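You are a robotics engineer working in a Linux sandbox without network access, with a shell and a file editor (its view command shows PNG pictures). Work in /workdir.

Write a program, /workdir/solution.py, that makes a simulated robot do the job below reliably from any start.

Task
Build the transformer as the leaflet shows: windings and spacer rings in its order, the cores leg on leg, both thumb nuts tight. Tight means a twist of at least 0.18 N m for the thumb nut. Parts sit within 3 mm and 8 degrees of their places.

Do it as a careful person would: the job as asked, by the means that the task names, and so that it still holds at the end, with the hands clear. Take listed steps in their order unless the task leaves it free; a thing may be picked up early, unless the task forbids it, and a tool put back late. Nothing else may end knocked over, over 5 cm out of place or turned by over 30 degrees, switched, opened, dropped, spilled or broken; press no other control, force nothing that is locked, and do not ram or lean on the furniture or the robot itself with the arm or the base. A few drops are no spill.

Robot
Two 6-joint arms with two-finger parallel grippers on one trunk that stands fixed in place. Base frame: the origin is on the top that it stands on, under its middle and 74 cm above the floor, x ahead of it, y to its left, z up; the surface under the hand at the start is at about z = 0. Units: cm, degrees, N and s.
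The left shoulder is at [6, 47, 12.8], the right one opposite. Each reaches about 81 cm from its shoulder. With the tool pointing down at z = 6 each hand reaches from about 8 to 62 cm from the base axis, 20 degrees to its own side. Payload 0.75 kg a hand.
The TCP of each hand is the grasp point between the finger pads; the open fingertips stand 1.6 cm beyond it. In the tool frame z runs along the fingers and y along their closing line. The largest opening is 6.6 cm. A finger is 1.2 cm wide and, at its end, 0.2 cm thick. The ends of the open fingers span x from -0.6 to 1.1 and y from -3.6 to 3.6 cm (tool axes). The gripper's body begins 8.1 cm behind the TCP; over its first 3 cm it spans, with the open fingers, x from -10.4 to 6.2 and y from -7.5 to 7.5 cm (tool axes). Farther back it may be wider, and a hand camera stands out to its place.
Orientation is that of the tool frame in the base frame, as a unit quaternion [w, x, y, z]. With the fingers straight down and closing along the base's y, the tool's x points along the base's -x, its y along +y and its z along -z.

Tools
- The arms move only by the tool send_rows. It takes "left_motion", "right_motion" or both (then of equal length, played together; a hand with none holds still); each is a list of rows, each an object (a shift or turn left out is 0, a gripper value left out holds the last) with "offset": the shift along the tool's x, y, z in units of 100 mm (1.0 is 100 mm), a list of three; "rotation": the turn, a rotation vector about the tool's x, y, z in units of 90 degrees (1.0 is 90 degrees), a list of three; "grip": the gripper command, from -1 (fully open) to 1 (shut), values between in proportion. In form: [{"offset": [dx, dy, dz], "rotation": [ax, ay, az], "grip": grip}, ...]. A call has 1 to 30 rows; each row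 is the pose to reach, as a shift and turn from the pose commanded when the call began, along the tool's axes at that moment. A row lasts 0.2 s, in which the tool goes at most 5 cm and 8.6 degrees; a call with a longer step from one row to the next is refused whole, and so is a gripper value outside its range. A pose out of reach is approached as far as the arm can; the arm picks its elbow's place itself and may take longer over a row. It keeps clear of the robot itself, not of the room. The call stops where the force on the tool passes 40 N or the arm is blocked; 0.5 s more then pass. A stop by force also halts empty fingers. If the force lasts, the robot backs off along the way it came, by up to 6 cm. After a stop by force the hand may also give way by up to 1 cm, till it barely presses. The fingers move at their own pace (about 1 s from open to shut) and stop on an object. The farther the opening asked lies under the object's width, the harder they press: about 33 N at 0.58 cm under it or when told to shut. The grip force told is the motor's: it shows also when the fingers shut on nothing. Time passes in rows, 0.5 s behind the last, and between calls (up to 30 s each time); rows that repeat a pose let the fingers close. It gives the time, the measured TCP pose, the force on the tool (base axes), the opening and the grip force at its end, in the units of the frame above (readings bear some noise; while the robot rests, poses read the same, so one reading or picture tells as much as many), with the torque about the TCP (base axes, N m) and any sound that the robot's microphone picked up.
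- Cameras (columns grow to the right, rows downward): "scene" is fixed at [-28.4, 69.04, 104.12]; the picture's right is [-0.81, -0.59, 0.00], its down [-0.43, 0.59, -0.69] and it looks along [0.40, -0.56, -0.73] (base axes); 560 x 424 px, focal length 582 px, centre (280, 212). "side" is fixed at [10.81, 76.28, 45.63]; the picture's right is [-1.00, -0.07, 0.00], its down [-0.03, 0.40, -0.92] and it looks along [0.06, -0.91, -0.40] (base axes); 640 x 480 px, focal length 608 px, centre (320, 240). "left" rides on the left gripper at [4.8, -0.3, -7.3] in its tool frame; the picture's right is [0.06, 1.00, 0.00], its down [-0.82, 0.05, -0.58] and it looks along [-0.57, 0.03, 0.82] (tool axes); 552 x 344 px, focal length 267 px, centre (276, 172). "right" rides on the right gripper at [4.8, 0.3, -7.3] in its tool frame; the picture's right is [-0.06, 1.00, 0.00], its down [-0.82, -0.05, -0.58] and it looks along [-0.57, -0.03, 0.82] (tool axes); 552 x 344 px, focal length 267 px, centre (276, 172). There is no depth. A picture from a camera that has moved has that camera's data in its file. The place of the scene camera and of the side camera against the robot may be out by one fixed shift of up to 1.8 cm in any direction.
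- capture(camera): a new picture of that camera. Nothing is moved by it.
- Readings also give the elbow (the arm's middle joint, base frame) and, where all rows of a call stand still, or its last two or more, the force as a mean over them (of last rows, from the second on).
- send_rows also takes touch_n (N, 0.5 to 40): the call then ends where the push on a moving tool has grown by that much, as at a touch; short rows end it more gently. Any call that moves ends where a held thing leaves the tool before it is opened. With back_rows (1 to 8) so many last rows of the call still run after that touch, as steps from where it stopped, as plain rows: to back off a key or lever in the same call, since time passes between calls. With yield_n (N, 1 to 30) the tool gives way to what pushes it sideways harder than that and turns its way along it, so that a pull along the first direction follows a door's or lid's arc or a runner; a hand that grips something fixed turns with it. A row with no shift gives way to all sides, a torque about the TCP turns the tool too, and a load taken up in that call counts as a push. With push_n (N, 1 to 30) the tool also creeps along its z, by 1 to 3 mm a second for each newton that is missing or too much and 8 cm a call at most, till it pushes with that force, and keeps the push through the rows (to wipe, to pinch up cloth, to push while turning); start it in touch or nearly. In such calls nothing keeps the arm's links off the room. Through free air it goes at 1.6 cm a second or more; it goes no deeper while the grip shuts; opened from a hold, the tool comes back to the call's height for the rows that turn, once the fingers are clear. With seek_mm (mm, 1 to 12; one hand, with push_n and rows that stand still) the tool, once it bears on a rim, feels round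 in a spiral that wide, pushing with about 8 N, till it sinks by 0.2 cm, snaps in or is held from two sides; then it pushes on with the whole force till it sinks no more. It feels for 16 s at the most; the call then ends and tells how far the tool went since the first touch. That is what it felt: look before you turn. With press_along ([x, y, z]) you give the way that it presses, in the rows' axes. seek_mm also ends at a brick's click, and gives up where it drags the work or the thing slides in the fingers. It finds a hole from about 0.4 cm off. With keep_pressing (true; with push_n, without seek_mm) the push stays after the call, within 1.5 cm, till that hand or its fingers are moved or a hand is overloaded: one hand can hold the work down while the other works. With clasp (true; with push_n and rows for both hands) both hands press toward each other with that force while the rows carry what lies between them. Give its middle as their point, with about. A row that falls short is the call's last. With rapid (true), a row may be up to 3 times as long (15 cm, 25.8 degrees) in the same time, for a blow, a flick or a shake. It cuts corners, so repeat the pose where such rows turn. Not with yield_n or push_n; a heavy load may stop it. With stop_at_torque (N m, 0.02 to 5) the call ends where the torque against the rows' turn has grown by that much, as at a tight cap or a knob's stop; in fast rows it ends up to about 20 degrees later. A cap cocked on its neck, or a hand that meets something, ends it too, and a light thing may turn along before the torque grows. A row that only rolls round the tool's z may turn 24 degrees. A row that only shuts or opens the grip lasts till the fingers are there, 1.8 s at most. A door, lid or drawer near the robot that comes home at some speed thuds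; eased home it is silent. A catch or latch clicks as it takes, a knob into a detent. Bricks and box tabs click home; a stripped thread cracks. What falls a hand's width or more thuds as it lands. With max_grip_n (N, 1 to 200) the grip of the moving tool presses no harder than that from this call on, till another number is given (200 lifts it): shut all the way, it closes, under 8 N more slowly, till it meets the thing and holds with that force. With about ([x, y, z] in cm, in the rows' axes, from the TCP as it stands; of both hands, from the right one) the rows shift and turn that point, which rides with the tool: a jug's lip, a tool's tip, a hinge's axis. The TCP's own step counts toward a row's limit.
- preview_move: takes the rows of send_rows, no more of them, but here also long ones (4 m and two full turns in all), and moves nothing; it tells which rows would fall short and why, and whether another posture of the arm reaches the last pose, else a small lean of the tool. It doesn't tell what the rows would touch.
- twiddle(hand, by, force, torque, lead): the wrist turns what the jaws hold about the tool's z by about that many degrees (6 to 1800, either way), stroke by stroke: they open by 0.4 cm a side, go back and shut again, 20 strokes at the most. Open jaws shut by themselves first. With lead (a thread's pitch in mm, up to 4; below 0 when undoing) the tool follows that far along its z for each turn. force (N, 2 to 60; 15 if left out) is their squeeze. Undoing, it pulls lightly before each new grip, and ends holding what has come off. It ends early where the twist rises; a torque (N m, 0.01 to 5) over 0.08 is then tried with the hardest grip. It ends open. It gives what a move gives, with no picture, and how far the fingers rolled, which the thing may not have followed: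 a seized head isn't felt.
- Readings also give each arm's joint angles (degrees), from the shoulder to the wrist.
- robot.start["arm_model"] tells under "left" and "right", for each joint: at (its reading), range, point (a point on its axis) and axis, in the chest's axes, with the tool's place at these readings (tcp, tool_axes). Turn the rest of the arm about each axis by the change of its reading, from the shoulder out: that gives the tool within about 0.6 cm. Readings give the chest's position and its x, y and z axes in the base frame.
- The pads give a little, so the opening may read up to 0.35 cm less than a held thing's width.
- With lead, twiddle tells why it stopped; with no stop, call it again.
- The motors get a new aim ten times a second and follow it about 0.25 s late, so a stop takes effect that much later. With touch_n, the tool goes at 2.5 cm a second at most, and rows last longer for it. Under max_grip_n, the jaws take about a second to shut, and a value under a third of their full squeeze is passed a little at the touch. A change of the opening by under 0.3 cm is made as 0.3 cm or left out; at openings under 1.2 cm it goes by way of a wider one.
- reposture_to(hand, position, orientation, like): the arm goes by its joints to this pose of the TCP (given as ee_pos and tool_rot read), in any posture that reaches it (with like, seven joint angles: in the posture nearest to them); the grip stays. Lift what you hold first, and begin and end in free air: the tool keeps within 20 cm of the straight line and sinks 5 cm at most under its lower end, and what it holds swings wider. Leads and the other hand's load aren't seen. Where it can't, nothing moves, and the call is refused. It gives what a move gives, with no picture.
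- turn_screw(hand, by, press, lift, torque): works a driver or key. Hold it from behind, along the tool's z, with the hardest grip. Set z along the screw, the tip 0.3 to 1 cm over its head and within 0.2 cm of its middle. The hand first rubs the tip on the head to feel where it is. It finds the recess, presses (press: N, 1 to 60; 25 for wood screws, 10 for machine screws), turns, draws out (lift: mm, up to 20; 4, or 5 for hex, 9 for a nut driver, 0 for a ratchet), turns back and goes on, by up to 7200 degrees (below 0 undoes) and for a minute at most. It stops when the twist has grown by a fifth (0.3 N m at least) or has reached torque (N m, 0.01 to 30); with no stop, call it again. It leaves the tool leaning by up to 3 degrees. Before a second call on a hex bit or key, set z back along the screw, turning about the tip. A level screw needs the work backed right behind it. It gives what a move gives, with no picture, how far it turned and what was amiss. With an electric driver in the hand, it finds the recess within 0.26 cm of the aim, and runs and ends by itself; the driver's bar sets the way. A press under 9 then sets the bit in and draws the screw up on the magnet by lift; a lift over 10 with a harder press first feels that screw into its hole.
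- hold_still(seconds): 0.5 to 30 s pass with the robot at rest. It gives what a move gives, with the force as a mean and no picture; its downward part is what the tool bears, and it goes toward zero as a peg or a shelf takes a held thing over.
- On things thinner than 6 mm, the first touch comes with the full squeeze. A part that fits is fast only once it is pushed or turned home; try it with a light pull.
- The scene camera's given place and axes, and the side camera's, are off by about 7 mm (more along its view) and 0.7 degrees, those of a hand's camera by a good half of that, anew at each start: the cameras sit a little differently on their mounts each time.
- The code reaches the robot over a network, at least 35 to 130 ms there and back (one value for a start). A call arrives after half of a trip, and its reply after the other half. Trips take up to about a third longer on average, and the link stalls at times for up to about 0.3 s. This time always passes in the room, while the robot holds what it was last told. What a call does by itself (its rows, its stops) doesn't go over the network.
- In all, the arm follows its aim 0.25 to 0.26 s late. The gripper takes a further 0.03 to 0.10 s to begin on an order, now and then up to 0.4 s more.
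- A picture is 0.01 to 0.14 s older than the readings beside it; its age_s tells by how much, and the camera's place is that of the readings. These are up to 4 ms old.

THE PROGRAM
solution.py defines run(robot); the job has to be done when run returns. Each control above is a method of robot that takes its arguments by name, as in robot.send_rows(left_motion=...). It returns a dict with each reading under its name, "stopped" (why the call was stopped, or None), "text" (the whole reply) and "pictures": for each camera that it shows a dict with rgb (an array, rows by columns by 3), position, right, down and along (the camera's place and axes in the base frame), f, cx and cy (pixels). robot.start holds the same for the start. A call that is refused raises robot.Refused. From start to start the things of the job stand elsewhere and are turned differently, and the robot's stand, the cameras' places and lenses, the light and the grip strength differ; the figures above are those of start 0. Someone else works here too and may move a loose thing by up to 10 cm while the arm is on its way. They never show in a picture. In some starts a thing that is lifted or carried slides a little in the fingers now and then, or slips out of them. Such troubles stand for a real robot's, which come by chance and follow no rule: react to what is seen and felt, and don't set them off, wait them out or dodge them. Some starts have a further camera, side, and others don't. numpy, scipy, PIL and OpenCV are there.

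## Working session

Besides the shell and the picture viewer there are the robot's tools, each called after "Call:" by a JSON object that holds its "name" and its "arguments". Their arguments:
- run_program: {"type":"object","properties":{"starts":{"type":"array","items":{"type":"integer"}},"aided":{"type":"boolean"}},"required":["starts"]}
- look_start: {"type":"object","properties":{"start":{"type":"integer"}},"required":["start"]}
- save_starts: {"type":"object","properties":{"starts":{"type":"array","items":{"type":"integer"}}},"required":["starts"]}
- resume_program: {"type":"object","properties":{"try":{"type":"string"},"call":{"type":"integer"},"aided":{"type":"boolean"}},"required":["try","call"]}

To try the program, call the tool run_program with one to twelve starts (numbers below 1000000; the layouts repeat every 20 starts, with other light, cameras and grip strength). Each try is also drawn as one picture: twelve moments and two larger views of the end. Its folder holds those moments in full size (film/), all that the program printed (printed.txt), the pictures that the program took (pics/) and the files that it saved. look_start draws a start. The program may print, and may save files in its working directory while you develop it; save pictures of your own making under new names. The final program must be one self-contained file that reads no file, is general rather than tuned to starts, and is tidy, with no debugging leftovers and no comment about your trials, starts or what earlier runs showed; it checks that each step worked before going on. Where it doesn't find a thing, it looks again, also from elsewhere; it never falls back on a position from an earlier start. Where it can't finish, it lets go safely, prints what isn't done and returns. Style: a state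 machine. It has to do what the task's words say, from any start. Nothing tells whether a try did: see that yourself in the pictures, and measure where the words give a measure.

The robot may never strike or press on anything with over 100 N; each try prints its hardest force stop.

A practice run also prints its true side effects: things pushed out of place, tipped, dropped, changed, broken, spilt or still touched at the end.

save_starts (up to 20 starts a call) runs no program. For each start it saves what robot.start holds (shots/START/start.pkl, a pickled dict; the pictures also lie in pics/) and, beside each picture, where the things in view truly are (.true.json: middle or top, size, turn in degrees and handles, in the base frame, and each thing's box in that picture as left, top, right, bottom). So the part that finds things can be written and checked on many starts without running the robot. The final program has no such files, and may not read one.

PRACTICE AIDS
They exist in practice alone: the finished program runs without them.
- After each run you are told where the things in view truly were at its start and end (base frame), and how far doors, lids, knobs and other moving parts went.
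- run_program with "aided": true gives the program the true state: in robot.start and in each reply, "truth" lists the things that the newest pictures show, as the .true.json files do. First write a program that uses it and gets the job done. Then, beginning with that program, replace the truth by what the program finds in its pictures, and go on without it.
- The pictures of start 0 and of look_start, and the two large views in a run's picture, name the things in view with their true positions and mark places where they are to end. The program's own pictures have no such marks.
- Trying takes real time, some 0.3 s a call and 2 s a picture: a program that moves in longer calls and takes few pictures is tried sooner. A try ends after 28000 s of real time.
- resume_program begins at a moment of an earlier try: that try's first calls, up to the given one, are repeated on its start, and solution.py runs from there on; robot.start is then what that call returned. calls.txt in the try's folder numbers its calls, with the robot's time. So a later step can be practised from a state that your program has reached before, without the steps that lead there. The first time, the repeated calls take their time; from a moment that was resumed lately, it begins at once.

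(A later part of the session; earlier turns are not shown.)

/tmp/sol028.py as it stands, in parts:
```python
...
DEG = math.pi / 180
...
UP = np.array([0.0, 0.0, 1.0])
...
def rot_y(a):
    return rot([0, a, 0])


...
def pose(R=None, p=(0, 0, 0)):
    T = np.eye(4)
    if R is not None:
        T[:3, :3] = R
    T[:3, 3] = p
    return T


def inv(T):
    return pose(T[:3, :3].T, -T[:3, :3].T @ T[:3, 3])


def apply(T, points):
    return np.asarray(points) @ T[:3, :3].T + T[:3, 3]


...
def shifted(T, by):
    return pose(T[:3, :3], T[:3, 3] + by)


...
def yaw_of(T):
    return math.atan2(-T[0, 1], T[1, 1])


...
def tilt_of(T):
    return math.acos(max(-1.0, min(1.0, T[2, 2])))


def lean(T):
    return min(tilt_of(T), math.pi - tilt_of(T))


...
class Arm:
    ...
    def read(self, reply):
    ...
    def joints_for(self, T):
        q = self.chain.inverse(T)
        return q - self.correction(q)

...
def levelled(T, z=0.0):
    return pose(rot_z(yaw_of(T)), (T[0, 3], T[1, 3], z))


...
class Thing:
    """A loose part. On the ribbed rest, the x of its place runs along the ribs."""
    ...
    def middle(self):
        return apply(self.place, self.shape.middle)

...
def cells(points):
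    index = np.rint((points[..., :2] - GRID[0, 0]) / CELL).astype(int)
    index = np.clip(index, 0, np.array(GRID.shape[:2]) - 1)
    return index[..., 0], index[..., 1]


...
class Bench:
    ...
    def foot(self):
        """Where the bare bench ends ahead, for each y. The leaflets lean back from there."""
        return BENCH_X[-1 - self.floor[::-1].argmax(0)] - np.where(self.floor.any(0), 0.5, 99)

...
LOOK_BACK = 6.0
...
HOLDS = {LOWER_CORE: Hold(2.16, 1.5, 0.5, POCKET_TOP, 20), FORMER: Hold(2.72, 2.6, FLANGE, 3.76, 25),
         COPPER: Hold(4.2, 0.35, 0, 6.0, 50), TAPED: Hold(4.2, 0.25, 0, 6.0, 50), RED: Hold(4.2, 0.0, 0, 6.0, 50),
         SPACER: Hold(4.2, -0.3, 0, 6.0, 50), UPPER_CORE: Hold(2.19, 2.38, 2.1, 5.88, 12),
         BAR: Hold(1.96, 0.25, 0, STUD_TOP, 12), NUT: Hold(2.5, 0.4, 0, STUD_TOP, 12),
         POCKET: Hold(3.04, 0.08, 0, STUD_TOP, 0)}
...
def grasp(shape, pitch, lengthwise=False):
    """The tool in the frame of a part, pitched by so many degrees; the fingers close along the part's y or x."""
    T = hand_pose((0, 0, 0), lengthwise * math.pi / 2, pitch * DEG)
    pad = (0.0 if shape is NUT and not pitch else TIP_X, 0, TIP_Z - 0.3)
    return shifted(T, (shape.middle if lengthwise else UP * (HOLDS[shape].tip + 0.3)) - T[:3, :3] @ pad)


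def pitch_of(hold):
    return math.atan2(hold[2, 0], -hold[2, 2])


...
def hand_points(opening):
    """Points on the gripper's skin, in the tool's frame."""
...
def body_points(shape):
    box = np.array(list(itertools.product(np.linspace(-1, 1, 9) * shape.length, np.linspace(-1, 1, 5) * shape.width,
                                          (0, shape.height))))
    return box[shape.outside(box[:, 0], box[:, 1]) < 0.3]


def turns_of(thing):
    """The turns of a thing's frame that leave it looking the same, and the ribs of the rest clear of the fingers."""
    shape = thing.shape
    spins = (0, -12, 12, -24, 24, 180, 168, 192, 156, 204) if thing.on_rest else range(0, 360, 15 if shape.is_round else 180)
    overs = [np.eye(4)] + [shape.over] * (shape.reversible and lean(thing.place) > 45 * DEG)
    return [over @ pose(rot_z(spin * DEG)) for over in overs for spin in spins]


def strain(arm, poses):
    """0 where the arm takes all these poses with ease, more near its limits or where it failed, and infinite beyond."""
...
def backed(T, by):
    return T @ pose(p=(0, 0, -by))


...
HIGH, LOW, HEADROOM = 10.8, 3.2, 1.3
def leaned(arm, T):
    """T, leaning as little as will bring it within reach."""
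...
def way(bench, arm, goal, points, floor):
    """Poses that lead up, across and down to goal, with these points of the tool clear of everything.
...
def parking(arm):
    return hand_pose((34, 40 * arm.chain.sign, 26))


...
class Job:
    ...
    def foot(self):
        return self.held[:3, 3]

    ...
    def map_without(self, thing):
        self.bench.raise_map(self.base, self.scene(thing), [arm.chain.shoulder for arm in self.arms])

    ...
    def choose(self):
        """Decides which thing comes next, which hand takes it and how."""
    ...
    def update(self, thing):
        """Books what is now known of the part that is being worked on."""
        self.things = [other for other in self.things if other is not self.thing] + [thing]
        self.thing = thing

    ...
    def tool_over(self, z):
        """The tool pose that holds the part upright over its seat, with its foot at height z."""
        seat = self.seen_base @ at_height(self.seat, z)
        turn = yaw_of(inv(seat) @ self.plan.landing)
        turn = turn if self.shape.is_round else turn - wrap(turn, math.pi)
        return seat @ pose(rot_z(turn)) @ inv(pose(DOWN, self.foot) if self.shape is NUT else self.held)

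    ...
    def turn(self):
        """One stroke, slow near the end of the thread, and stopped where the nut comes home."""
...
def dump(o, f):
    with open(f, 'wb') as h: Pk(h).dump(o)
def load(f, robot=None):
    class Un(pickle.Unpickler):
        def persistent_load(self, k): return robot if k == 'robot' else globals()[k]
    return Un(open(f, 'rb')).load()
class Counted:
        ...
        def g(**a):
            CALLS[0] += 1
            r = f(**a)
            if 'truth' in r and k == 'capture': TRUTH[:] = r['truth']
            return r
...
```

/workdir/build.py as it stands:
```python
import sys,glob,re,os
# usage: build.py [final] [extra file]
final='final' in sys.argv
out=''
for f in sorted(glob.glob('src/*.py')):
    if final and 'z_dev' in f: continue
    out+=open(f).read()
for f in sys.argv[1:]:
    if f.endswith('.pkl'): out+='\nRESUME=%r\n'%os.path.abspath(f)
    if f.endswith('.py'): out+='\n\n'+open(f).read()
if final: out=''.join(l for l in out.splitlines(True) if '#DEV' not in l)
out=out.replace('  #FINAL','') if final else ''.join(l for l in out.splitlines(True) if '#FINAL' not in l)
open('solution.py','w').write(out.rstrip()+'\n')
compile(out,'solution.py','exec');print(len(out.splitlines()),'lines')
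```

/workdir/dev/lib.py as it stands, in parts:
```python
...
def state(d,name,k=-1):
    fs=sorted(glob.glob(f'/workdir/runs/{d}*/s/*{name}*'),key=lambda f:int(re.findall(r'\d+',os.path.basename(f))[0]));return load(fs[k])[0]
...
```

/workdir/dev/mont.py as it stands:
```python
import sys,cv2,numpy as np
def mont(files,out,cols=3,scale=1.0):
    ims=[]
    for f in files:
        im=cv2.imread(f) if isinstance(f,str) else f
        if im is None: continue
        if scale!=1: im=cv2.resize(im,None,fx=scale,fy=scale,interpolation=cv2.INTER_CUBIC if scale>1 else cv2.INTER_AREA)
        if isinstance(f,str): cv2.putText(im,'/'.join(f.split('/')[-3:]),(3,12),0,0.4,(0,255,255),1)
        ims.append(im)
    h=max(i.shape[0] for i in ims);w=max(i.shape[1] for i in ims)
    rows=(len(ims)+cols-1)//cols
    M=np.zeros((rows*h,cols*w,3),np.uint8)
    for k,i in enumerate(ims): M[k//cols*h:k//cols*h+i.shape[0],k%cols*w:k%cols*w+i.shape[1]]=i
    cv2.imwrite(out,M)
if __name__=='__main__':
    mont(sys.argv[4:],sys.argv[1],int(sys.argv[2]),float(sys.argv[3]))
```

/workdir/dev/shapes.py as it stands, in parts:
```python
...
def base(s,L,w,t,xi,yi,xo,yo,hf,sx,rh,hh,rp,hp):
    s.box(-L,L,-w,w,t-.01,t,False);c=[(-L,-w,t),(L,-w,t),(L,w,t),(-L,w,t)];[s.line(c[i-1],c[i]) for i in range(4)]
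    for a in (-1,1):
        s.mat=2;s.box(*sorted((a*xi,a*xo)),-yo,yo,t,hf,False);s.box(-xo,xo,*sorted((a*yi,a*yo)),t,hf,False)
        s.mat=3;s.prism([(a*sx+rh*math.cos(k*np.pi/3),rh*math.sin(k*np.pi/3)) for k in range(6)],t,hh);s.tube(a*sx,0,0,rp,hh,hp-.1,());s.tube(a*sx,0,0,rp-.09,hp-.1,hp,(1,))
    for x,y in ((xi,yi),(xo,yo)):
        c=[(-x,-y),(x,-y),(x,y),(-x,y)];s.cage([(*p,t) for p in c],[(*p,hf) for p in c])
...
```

```bash
cd /workdir && python3 build.py && export OMP_NUM_THREADS=1 && cat > dev/tplan.py <<'E'
exec(open('/workdir/dev/lib.py').read())
def upgrade(job):
    for k,v in dict(decoys=[],slack=[],twists=[],rolled=0.,leeway=0,troubles=0).items():
        if not hasattr(job,k): setattr(job,k,v)
    for t in job.things:
        if not hasattr(t,'inspected'): t.inspected=False
    return job
def stocked(d):
    f='/workdir/dev/stocked_%s.pkl'%d
    if os.path.exists(f): return upgrade(load(f))
    job=upgrade(state(d,'choose',0));job.plan=None;dump(job,f);return job
def mapimg(job,sc=2):
    h=job.bench.heights;im=np.dstack([np.clip(255-h*25,0,255)]*3).astype(np.uint8);im[(h>0)&(h<.6)]=(200,255,200);im[h>20]=(0,0,160)
    return cv2.resize(im[::-1,::-1],None,fx=sc,fy=sc,interpolation=cv2.INTER_NEAREST)
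def play(job,verbose=True):
    job.built=[];n=0
    while len(job.built)<11 and n<20:
        n+=1;t0=time.process_time();sh=job.shape;job.leeway=0
        global say
        say=lambda *a:None
        try: job.choose()
        except Trouble as e: print(' ',sh.name,'NO PLAN',job.thing.middle,'%.1fs'%(time.process_time()-t0));job.things.remove(job.thing);job.built.append((sh,job.seat));continue
        plan=job.plan;g=plan.grip;t1=time.process_time()-t0
        line='  %-15s %-5s cost %4.1f pitch %3.0f %s %s %s %s %.1fs '%(sh.name,g.arm.side,plan.cost,pitch_of(g.hold)/DEG,'' if plan.direct else 'RELAY',g.opening,job.thing.middle[:2],'' if plan.direct else plan.landing[:2,3],t1)
        arm=g.arm
        T=job.thing.place@g.turn@g.hold;arm.q=arm.joints_for(parking(arm));t0=time.process_time()
        try:
            job.map_without(None);p=way(job.bench,arm,backed(T,LOOK_BACK),hand_points(7),HIGH)
            job.map_without(job.thing);job.held=inv(g.hold);job.seen_base=job.base
            arm.q=arm.joints_for(leaned(arm,shifted(T,UP*LOW)))
            goal=leaned(arm,job.tool_over(HOLDS[sh].entry+1.8)) if plan.direct else leaned(arm,shifted(plan.landing@g.hold,UP*2))
            p=way(job.bench,arm,goal,np.vstack([hand_points(round(g.width)),apply(job.held,body_points(sh))]),LOW)
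            if verbose or plan.cost>4: print(line,'way %.1fs'%(time.process_time()-t0),' '.join('%.0f'%apply(T,job.foot)[2] for T in p[::2]))
        except Trouble as e: print(line,'TROUBLE',e)
        job.held=None
        if plan.direct: job.things.remove(job.thing);job.built.append((sh,job.seat))
        else: job.update(Thing(sh,plan.landing@pose(rot_y(0))) if lean(plan.landing)<.1 or tilt_of(plan.landing)>1 else Thing(sh,levelled(plan.landing)))
if __name__=='__main__':
  for d in sys.argv[1:]:
    job=stocked(d);print(d,'base',job.base[:2,3],'%.0f'%(yaw_of(job.base)/DEG));play(job,not os.environ.get('Q'))
E
python3 dev/tplan.py 029_start66 029_start75; cat > /tmp/m.py <<'E'
import sys;sys.argv=sys.argv[:1]
exec(open('/workdir/dev/tplan.py').read())
ims=[]
for d in ('029_start66','029_start75'):
    j=stocked(d);j.map_without(None);ims.append(mapimg(j,1.1))
mont(ims,'/tmp/a.png',2)
E
python3 /tmp/m.py
```

```text
2440 lines
029_start66 base [28.02  5.6 ] 19
  lower core NO PLAN [44.86 33.64  1.54] 0.1s
  coil former     left  cost  0.1 pitch   0  4.9 [16.52 26.18]  0.3s  way 0.4s 3 3 4 4 4 4 5 5
  copper winding  left  cost  0.1 pitch   0  6.4 [34.1  26.28]  0.4s  way 0.5s 3 3 3 3 3 3 5 7 7 8
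  spacer ring     right cost  0.2 pitch   0  6.4 [ 27.59 -20.31]  0.4s  way 0.5s 5 4 4 4 4 4 4 4 4 4 4 4 4 6 8 8 8 8
  taped winding   left  cost  0.2 pitch   0  6.4 [35.44 18.86]  0.6s  way 0.7s 3 3 3 3 3 3 3 3 4 6 8 8 8 8 7 7
  spacer ring     right cost  0.2 pitch   0  6.4 [ 28.58 -13.15]  0.2s  way 0.7s 5 4 4 4 4 4 4 4 4 4 4 4 7 8 8 8 8 8
  red winding     right cost  0.2 pitch   0  6.4 [ 35.7  -14.16]  0.3s  way 0.7s 5 3 3 3 6 7 8
  upper core      left  cost  0.1 pitch   0  4.4 [23.85 18.13]  0.1s  way 0.6s 3 3 3 3 3 3 3 3 5 7 8
  clamp bar       left  cost  0.1 pitch   0  4.2 [ 8.54 12.37]  0.1s  way 0.6s 3 3 3 3 3 3 3 3 4 8 10
  thumb nut       right cost  4.0 pitch  30 RELAY 4.7 [ 49.58 -20.63] [24. -6.] 2.1s  way 0.6s 3 3 3 4 4 4 4 4 4 4 4 4 4 4 4 3 3 3 3
  thumb nut       left  cost  0.0 pitch   0  4.7 [24. -6.]  1.5s  way 0.5s 3 5 9 10
  thumb nut       left  cost  0.0 pitch   0  4.7 [12.83 -4.48]  0.8s  way 0.5s 3 3 3 5 5 3 3 3 3 3 3 3 5 9 10
029_start75 base [26.14 -6.73] 73
  lower core      left  cost  0.2 pitch   0  4.4 [27.11  6.27]  0.1s  way 0.3s 3 3 3 3 3 3 3 3 3
  coil former     left  cost  0.4 pitch -10  4.9 [39.87  3.14]  0.3s  way 0.4s 3 3 3 3 3 3 5 6
  copper winding  right cost  0.0 pitch   0  6.4 [11.    3.65]  0.7s  way 0.4s 3 3 3 3 7 7
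  spacer ring     right cost  0.0 pitch   0  6.4 [ 29.57 -27.28]  0.3s  way 0.4s 5 4 4 4 4 4 4 6 8 8
  taped winding   left  cost  0.6 pitch  10  6.4 [41.98 16.28]  0.6s  way 0.5s 3 3 3 3 3 3 3 3 5 7 7
  spacer ring     right cost  0.0 pitch   0  6.4 [ 29.4  -20.07]  0.1s  way 0.4s 5 4 4 4 4 4 5 8 8 8
  red winding     right cost  0.0 pitch   0  6.4 [ 36.57 -19.92]  0.2s  way 0.5s 5 3 3 3 6 7 7
  upper core      left  cost  0.4 pitch -10  4.4 [29.82 13.7 ]  0.1s  way 0.4s 3 3 3 3 3 3 3 3 7 7
  clamp bar       right cost  0.0 pitch   0  4.2 [ 25.09 -45.69]  0.0s  way 0.4s 3 3 3 3 3 3 3 3 3 3 3 4 6 10 11
  thumb nut       right cost  0.0 pitch   0  4.7 [39.71 -7.93]  0.9s  way 0.4s 3 3 3 7 10 11
  thumb nut       right cost  0.0 pitch   0  4.7 [ 37.03 -37.12]  0.4s  way 0.4s 3 3 3 3 3 3 3 3 3 3 4 9 10
```

View /tmp/a.png

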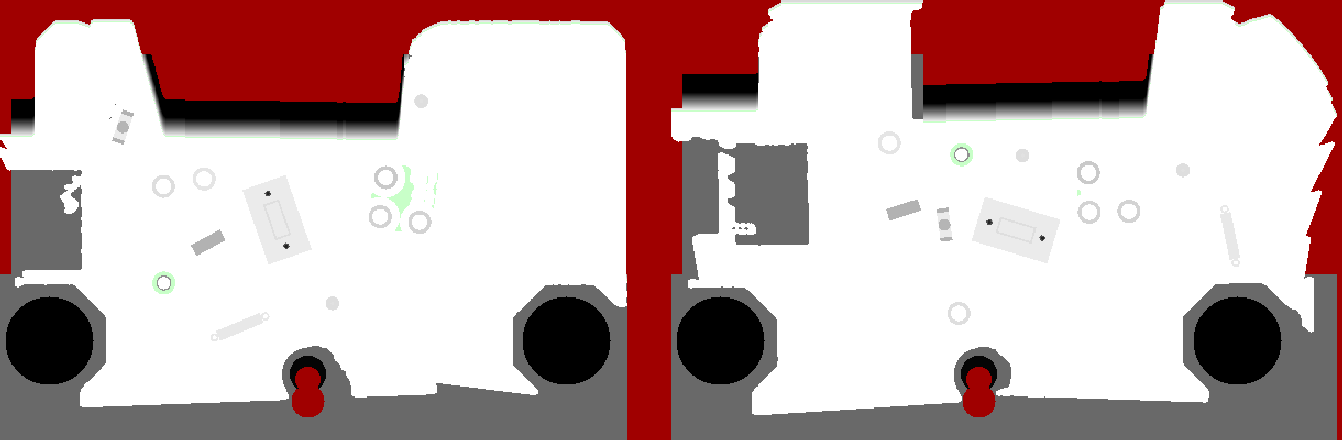

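View /workdir/runs/029_start66/film.png

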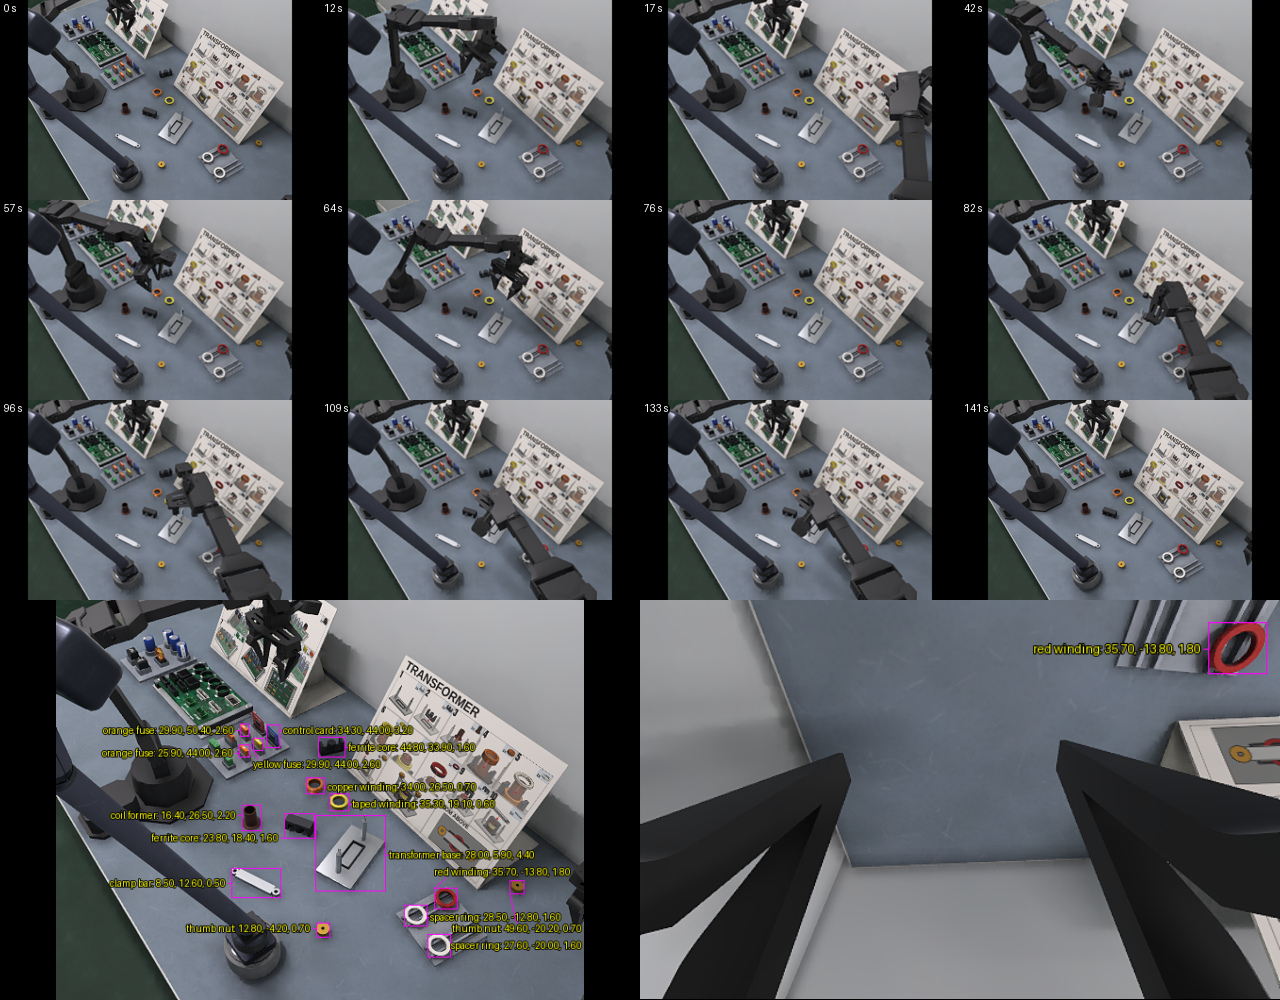

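```bash
cd /workdir && export OMP_NUM_THREADS=1 && cat > /tmp/m.py <<'E'
import sys;sys.argv=sys.argv[:1]
exec(open('/workdir/dev/tplan.py').read())
j=stocked('029_start66');t=[t for t in j.things if t.shape is LOWER_CORE][0];j.map_without(t);b=j.bench
for pitch in (0,10,20,30,38,45,-10,-20,-30,-38):
  for turn in turns_of(t):
    T=t.place@turn@grasp(t.shape,pitch);a=j.arms[0]
    out=[]
    for U,o in ((T,4.4),(backed(T,6),6.6)):
        P=apply(U,hand_points(o));bad=np.maximum(P[:,2],.55)<b.tight[cells(P)]
        out.append((bad.sum(),hand_points(o)[bad][:1],P[bad][:1],b.tight[cells(P)][bad][:1]))
    print(pitch,'%.0f'%(yaw_of(T)/DEG),a.joints_for(T)/DEG,strain(a,[T,backed(T,6)]),*out)
print(b.foot[cells(np.c_[np.zeros(40),np.arange(16,56)])[1]])
E
python3 /tmp/m.py; python3 - <<'E'
import json,glob
for s in (6,15):
  seen={}
  for f in glob.glob(f'/workdir/shots/{s}/pics/*.true.json'):
    d=json.load(open(f));d=d if isinstance(d,list) else d.get('things',[])
    for t in d: seen[(t['name'],tuple(t['centre']))]=t
  for t in seen.values():
    if any(k in t['name'] for k in ('leaflet','tray','rest','wall','bench','block','board','card')): print(s,t['name'],t['centre'],t.get('size'),t.get('yaw'))
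E
```

```text
0 161 [  18.88   18.39  104.36   -0.22   57.02 -179.03] inf (np.int64(14), array([[ 0.85, -2.4 ,  1.65]]), array([[46.11, 35.75,  1.5 ]]), array([6.], dtype=float32)) (np.int64(0), array([], shape=(0, 3), dtype=float64), array([], shape=(0, 3), dtype=float64), array([], dtype=float32))
0 -19 [ 18.88  19.51 102.56  -0.22  57.7    0.97] 0.0 (np.int64(41), array([[-0.15,  2.4 ,  1.65]]), array([[46.11, 35.75,  1.5 ]]), array([6.], dtype=float32)) (np.int64(26), array([[-10.4,  -7.5,  -8.1]]), array([[52.61, 23.06, 17.25]]), array([28.71], dtype=float32))
10 161 [  18.89   13.    113.66   -0.25   43.06 -179.01] inf (np.int64(6), array([[ 0.85, -2.4 ,  1.65]]), array([[46.16, 35.73,  1.59]]), array([6.], dtype=float32)) (np.int64(0), array([], shape=(0, 3), dtype=float64), array([], shape=(0, 3), dtype=float64), array([], dtype=float32))
10 -19 [18.87 25.93 92.76 -0.21 71.12  0.95] 0.0 (np.int64(64), array([[-0.4 ,  2.2 ,  0.95]]), array([[46.34, 35.46,  2.06]]), array([6.], dtype=float32)) (np.int64(59), array([[-3.03, -6.86, -6.35]]), array([[48.04, 25.3 , 14.7 ]]), array([15.37], dtype=float32))
20 161 [  18.9     8.77  122.48   -0.3    28.44 -178.96] inf (np.int64(4), array([[ 0.85, -2.2 ,  1.65]]), array([[46.12, 35.54,  1.69]]), array([6.], dtype=float32)) (np.int64(0), array([], shape=(0, 3), dtype=float64), array([], shape=(0, 3), dtype=float64), array([], dtype=float32))
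20 -19 [18.87 33.05 82.55 -0.2  84.27  0.95] 0.0 (np.int64(86), array([[-0.4 ,  2.2 ,  0.95]]), array([[46.37, 35.45,  1.92]]), array([6.], dtype=float32)) (np.int64(102), array([[-1.95, -5.6 , -3.35]]), array([[48.56, 26.46, 11.07]]), array([15.95], dtype=float32))
30 161 [  18.91    6.09  130.68   -0.46   12.88 -178.79] inf (np.int64(17), array([[ 0.85, -2.2 ,  1.65]]), array([[46.13, 35.53,  1.79]]), array([6.], dtype=float32)) (np.int64(0), array([], shape=(0, 3), dtype=float64), array([], shape=(0, 3), dtype=float64), array([], dtype=float32))
30 -19 [18.86 40.77 71.83 -0.19 97.31  0.94] 1.0 (np.int64(112), array([[-0.4 ,  2.2 ,  0.95]]), array([[46.38, 35.44,  1.77]]), array([6.], dtype=float32)) (np.int64(159), array([[-1.48, -5.05, -2.05]]), array([[49.18, 26.82,  9.02]]), array([15.95], dtype=float32))
38 161 [  18.92    5.41  136.65  -25.88   -0.4  -153.37] inf (np.int64(27), array([[ 0.85, -2.2 ,  1.65]]), array([[46.12, 35.53,  1.87]]), array([6.], dtype=float32)) (np.int64(0), array([], shape=(0, 3), dtype=float64), array([], shape=(0, 3), dtype=float64), array([], dtype=float32))
38 -19 [ 18.86  47.4   62.75  -0.18 107.78   0.95] inf (np.int64(131), array([[-0.4 ,  2.2 ,  0.95]]), array([[46.37, 35.45,  1.65]]), array([6.], dtype=float32)) (np.int64(205), array([[-1.05, -4.55, -0.85]]), array([[49.21, 27.34,  7.4 ]]), array([10.15], dtype=float32))
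45 161 [  18.93    6.14  141.3  -179.79   11.69    0.55] inf (np.int64(35), array([[ 0.85, -2.2 ,  1.65]]), array([[46.11, 35.54,  1.94]]), array([6.], dtype=float32)) (np.int64(14), array([[-10.4,  -7.5,  -8.1]]), array([[29.76, 46.73,  5.12]]), array([6.], dtype=float32))
45 -19 [ 18.86  53.6   54.25  -0.18 117.11   0.95] inf (np.int64(148), array([[-0.4 ,  2.2 ,  0.95]]), array([[46.35, 35.46,  1.55]]), array([6.], dtype=float32)) (np.int64(243), array([[-1.05, -4.55, -0.85]]), array([[49.81, 27.14,  6.61]]), array([14.21], dtype=float32))
-10 161 [  18.88   24.67   94.64   -0.21   70.51 -179.05] inf (np.int64(23), array([[ 1.  , -2.69,  0.95]]), array([[46.41, 35.96,  2.08]]), array([6.], dtype=float32)) (np.int64(15), array([[ 4.13,  5.5 , -8.1 ]]), array([[49.14, 26.36, 16.36]]), array([17.69], dtype=float32))
-10 -19 [ 18.89  13.94 111.95  -0.25  43.85   0.99] 0.0 (np.int64(29), array([[-0.15,  2.4 ,  1.65]]), array([[46.16, 35.73,  1.59]]), array([6.], dtype=float32)) (np.int64(6), array([[-10.4,  -7.5,  -8.1]]), array([[49.91, 23.98, 18.88]]), array([21.17], dtype=float32))
-20 161 [  18.87   31.66   84.5    -0.2    83.69 -179.05] inf (np.int64(36), array([[ 1.  , -2.69,  0.95]]), array([[46.45, 35.94,  1.95]]), array([6.], dtype=float32)) (np.int64(44), array([[ 1.95,  5.6 , -3.35]]), array([[47.94, 26.67, 11.31]]), array([13.63], dtype=float32))
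-20 -19 [ 18.9    9.47 120.86  -0.29  29.37   1.04] 0.0 (np.int64(15), array([[-0.15,  2.2 ,  1.65]]), array([[46.12, 35.54,  1.69]]), array([6.], dtype=float32)) (np.int64(0), array([], shape=(0, 3), dtype=float64), array([], shape=(0, 3), dtype=float64), array([], dtype=float32))
-30 161 [  18.86   39.27   73.89   -0.19   96.74 -179.05] inf (np.int64(58), array([[ 1.  , -2.2 ,  0.95]]), array([[46.3 , 35.47,  1.82]]), array([6.], dtype=float32)) (np.int64(87), array([[ 1.66,  5.05, -2.05]]), array([[48.75, 26.97,  9.28]]), array([13.05], dtype=float32))
-30 -19 [ 18.91   6.46 129.2   -0.44  14.01   1.19] inf (np.int64(4), array([[-0.15,  2.2 ,  1.65]]), array([[46.13, 35.53,  1.79]]), array([6.], dtype=float32)) (np.int64(0), array([], shape=(0, 3), dtype=float64), array([], shape=(0, 3), dtype=float64), array([], dtype=float32))
-38 161 [  18.86   45.8    64.94   -0.18  107.19 -179.05] inf (np.int64(72), array([[ 1.  , -2.69,  0.95]]), array([[46.46, 35.94,  1.71]]), array([6.], dtype=float32)) (np.int64(133), array([[ 1.4 ,  4.55, -0.85]]), array([[48.95, 27.43,  7.62]]), array([9.57], dtype=float32))
-38 -19 [ 18.92   5.44 135.3   -3.05   0.91   3.8 ] inf (np.int64(7), array([[-0.15,  2.2 ,  1.65]]), array([[46.12, 35.53,  1.87]]), array([6.], dtype=float32)) (np.int64(0), array([], shape=(0, 3), dtype=float64), array([], shape=(0, 3), dtype=float64), array([], dtype=float32))
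[42.9 42.9 42.9 42.9 42.9 42.9 42.9 43.1 43.1 43.1 43.3 45.9 49.7 53.3 56.9 60.7 63.7 63.9 63.9 63.9 63.9 63.9 63.9 63.9 63.1 63.3 63.7 63.7 63.7 63.7 63.5 62.7 61.7 60.7 43.3 43.1 43.1 43.1 43.1
 43.1]
6 control card [34.3, 44.0, 3.2] [5.2, 0.9, 4.6] -90.0
15 ribbed parts rest [33.0, -23.5, 0.7] [12.4, 12.4, 1.4] -89.0
15 transformer leaflet [56.2, -8.9, 13.3] [42.0, 19.3, 26.5] -89.0
```

```bash
cd /workdir && for r in 027_start60 027_start64; do echo == $r; dev/lg $r 'dipped|dip more| both|PLAN|TROUBLE|draw_back|start_nut' | tail -90 | cut -c1-90 | paste -sd' ' | sed 's/PLAN/\nPLAN/g; s/\[[0-9]*\] draw_back/\n   /g'; done; dev/lg 027_start73 'turned|tight| nut ' | head -50
```

```text
== 027_start60
 both [0.04 0.09 0.15] 0.5 
     both [0.04 0.01 0.66] 0.4    dip more 0.32294710729310694 1.6    dip more 0.32294710729310694 4.7  dipped 5.5  both [ 0.06 -0.01  0.13] 1.0 
     both [-0.01  0.01  0.65] 0.5    dip more 0.1015520182699099 0.5    dip more 0.10260940622123194 1.9    dip more 0.10260940622123194 2.8  dipped 4.6  both [-0.11  0.08  0.06] 0.6 
     both [0.1  0.04 0.54] 1.3    dip more 0.2575799595196884 3.3  dipped 5.4  both [ 0.11 -0.18 -0.57] 3.6 
    TROUBLE the thumb nut hangs askew in the fingers 
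PLAN thumb nut right cost 0.0 pitch 0 tilt 0 True 4.7 [20.99 -6.01  0.65] [31.65 -3.97  7.  both [-0.02 -0.02  0.64] 0.9    dip more 0.31378614627423573 2.1  dipped 5.7  both [ 0.07 -0.06  0.14] 0.6 
     both [0.11 0.03 0.81] 1.1    dip more 0.30234279943710085 1.9    dip more 0.30234279943710085 3.5    dip more 0.29335605620759964 5.8  dipped 8.4  both [ 0.04 -0.02  0.14] 0.1 
     both [-0.05  0.05  0.45] 0.8    dip more 0.3704094012720667 3.5  dipped 5.3  both [-0.02 -0.06  0.14] 0.3 
     both [0.1  0.01 0.8 ] 0.5    dip more 0.32834168306577993 3.2  dipped 4.3  both [ 0.09 -0.07  0.16] 0.6 
     both [0.01 0.01 0.45] 0.5    dip more 0.16527123215481687 2.7  dipped 3.2 TROUBLE the thumb nut hangs askew in the fingers 
PLAN thumb nut right cost 0.0 pitch 0 tilt 0 True 4.7 [21.   -6.19  0.65] [31.63 -3.95  7.  both [-0.    0.02  0.41] 1.9    dip more 0.20458629669594508 1.5    dip more 0.20634327289175936 3.9  dipped 6.6  both [-0.14  0.12 -0.04] 1.4 
     both [-0.11  0.13 -0.04] 0.7    dip more 0.06004337147609817 -2.6  dipped -2.5  both [-0.09  0.13 -0.05] 0.2 
     both [ 0.33 -0.06  0.08] 2.6  dipped -1.9  both [ 0.15  0.1  -0.07] 2.8 
     both [ 0.38  0.13 -0.11] 2.5    dip more 0.08765136780381866 -4.7  dipped -3.3  both [ 0.05  0.12 -0.03] 1.2 
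     both [ 0.02  0.13 -0.02] 0.4  dipped -3.1  both [ 0.09 -0.09  0.09] 2.0 
     both [-0.08  0.12 -0.05] 1.0    dip more 0.178822049366671 -2.5    dip more 0.178822049366671 -2.0  dipped 0.1  both [-0.07  0.09 -0.09] 1.1 [872] start_nut  both [ 0.28  0.02 -0.  ] 2.8 
    TROUBLE the thumb nut met something over the base 
PLAN thumb nut right cost 0.0 pitch 0 tilt 0 True 4.7 [33.62 -5.16 10.29] [33.62 -5.65  7. TROUBLE the thumb nut hangs askew in the fingers TROUBLE the right arm was stopped on its way TROUBLE the right arm was stopped on its way TROUBLE the right arm was stopped on its way TROUBLE the right arm was stopped on its way TROUBLE the right arm was stopped on its way TROUBLE the right arm was stopped on its way
== 027_start64
 both [-0.03 -0.03 -0.58] 0.9    dip more 0.12288974305012079 2.8    dip more 0.1229608809509104 3.2    dip more 0.07465098074796561 5.0 
PLAN red winding right cost 0.2 pitch 0 tilt 0 True 6.4 [36.55 -2.07  1.8 ] [15.83  3.9     both [-0.06  0.13  0.43] 0.6    dip more 0.07564413443432727 0.0    dip more 0.06611881104945994 0.6    dip more 0.06611881104945994 1.6  dipped 0.7  both [ 0.05  0.01 -0.29] 0.4    dip more 0.06150525661300765 1.1    dip more 0.06150525661300765 1.7    dip more 0.06150525661300765 1.3 
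PLAN upper core left cost 0.1 pitch 0 tilt 0 True 4.4 [10.21 31.28  1.54] [15.81  3.9   3.  both [-0.07 -0.05  0.5 ] 0.8  dipped -1.5  both [ 0.05  0.01 -0.29] 0.6 
PLAN clamp bar right cost 0.1 pitch 0 tilt 0 True 4.2 [ 32.45 -25.16   0.45] [15.79  3.9    both [0.03 0.07 0.35] 0.8    dip more 0.19625854014937438 1.2  dipped 1.1  both [-0.07 -0.08 -0.31] 0.4 
PLAN thumb nut right cost 0.0 pitch 0 tilt 0 True 4.7 [ 24.71 -25.31   0.65] [11.17  2.11   both [-0.01 -0.03  0.45] 1.6  dipped 5.5  both [-0.09 -0.1  -0.13] 1.7 
     both [0.04 0.2  0.79] 2.2    dip more 0.13484348860777828 3.5  dipped 4.7  both [-0.17 -0.22 -0.07] 4.0 
    TROUBLE the thumb nut hangs askew in the fingers 
PLAN thumb nut left cost 0.0 pitch 0 tilt 0 True 4.7 [15.07 -6.03  0.65] [11.2   2.11  7.9  both [-0.11  0.09  0.63] 1.2    dip more 0.1767474790075081 0.5  dipped 0.8  both [ 0.   -0.02 -0.13] 0.7 [383] start_nut  both [ 0.04 -0.01 -0.13] 0.8 
PLAN thumb nut left cost 0.0 pitch 0 tilt 0 True 4.7 [20.82 -5.99  0.65] [20.14  5.68  7.9 TROUBLE the fingers missed the thumb nut 
PLAN thumb nut right cost 0.0 pitch 0 tilt 0 True 4.7 [ 17.33 -11.06   0.65] [20.14  5.68   both [ 0.02 -0.05  0.34] 1.8    dip more 0.2571049659028386 2.9  dipped 14.1  both [-0.09 -0.1  -0.02] 0.8 
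     both [0.23 0.2  1.  ] 1.4  dipped 7.6  both [-0.06 -0.11 -0.  ] 0.3 
     both [-0.09  0.15  0.57] 1.5    dip more 0.17959416192556077 0.6    dip more 0.17942256471642182 2.5  dipped 4.7  both [-0.02 -0.1   0.01] 0.7 
     both [-0.19 -0.05  0.34] 1.4  dipped 7.2  both [-0.11 -0.11 -0.01] 1.2 
     both [0.06 0.06 0.48] 1.8    dip more 0.11312264056691035 1.5    dip more 0.11280214918761722 2.3  dipped 4.7  both [-0.09 -0.1   0.  ] 1.1 
     both [0.06 0.07 0.42] 2.1  dipped 4.3  both [0.15 0.04 0.2 ] 1.5 
     both [0.   0.04 0.4 ] 2.0    dip more 0.43663780414903464 2.6  dipped 9.6  both [0.08 0.15 0.17] 1.0 
    TROUBLE the thumb nut does not go in    dip more 0.06705207569312632 0.5    dip more 0.06705207569312632 0.7 
PLAN thumb nut left cost 0.0 pitch 0 tilt 0 True 4.7 [21.   -6.13  0.65] [20.68  5.72  7.9  both [-0.06 -0.06  0.58] 1.2    dip more 0.13100887571078523 -0.5    dip more 0.13100887571078523 -0.1    dip more 0.12099313509346032 2.6  dipped 4.1  both [-0.06 -0.01 -0.12] 0.6 [770] start_nut  both [ 0.06 -0.09 -0.28] 1.1
PLAN thumb nut right cost 0.0 pitch 0 tilt 0 True 4.7 [ 31.69 -30.64   0.65] [42.47 -4.57  7.98] 0
 nut 0.91 [0.04 0.06 0.68] [-0.07 -0.04  0.02] -0.43 1.2
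 turned 324 False 0.04 2.5
 nut 0.98 [ 0.1  -0.04  0.6 ] [-0.07  0.09 -0.08] 0.7 0.4
 turned 324 False 0.03 2.45
 nut 0.96 [ 0.17 -0.11  0.46] [-0.07  0.06 -0.14] 0.79 0.7
 turned 324 False 0.03 2.45
 nut 0.95 [ 0.24 -0.21  0.43] [-0.09  0.1  -0.03] 0.8 0.6
 turned 324 False 0.04 2.5
 nut 0.96 [ 0.24 -0.39  0.31] [-0.02  0.17 -0.12] 0.52 0.8
 turned 324 False 0.04 2.5
 nut 0.97 [ 0.26 -0.48  0.23] [-0.03  0.09 -0.08] 0.56 1.0
 turned 319 False 0.02 2.45
 nut 0.98 [ 0.26 -0.48  0.16] [-0.    0.   -0.07] 0.32 0.9
 turned 81 True -0.11 2.45
 nut 0.96 [ 0.24 -0.7   0.15] [-0.01  0.22 -0.01] 0.7 1.1
[439] tighten
 tight 0.27 [0.18 0.19 0.27 0.31 0.3 ] 32.8 2.4
 check thumb nut 0.97 62 col 0.95 [ 0.    0.01  0.02  0.25  0.16 -0.  ]
PLAN thumb nut right cost 0.1 pitch 0 tilt 0 True 4.7 [ 44.84 -36.27   0.65] [32.74 -3.93  7.98] 0
 nut 0.98 [0.   0.03 0.68] [-0.05  0.    0.01] 0.38 0.7
 turned 324 False 0.02 2.5
 nut 0.92 [0.03 0.03 0.63] [-0.03  0.   -0.05] 0.39 0.6
 turned 324 False 0.01 2.5
 nut 0.95 [-0.05  0.12  0.53] [ 0.1  -0.08 -0.1 ] 0.5 0.7
 turned 324 False 0.03 2.45
 nut 0.95 [-0.2   0.05  0.44] [ 0.13  0.09 -0.09] 0.54 0.4
 turned 324 False 0.01 2.42
 nut 0.97 [-0.22  0.11  0.37] [ 0.04 -0.05 -0.07] 0.72 0.2
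 turned 324 False 0.01 2.45
 nut 0.95 [-0.27  0.08  0.26] [ 0.04  0.04 -0.11] 0.52 0.1
 turned 325 False 0.02 2.5
 nut 0.96 [-0.37  0.1   0.18] [ 0.11 -0.01 -0.08] 0.6 0.8
 turned 75 True -0.09 2.45
 nut 0.96 [-0.35  0.1   0.15] [-0.02 -0.   -0.03] 0.42 0.8
[553] tighten
 tight 0.27 [0.18 0.16 0.14 0.17 0.16 0.08 0.21 0.2  0.25 0.25 0.24 0.3  0.32] 33.1 2.4
 check thumb nut 0.96 57 col 0.95 [ 0.   -0.    0.04 -0.03  0.26  0.  ]
```

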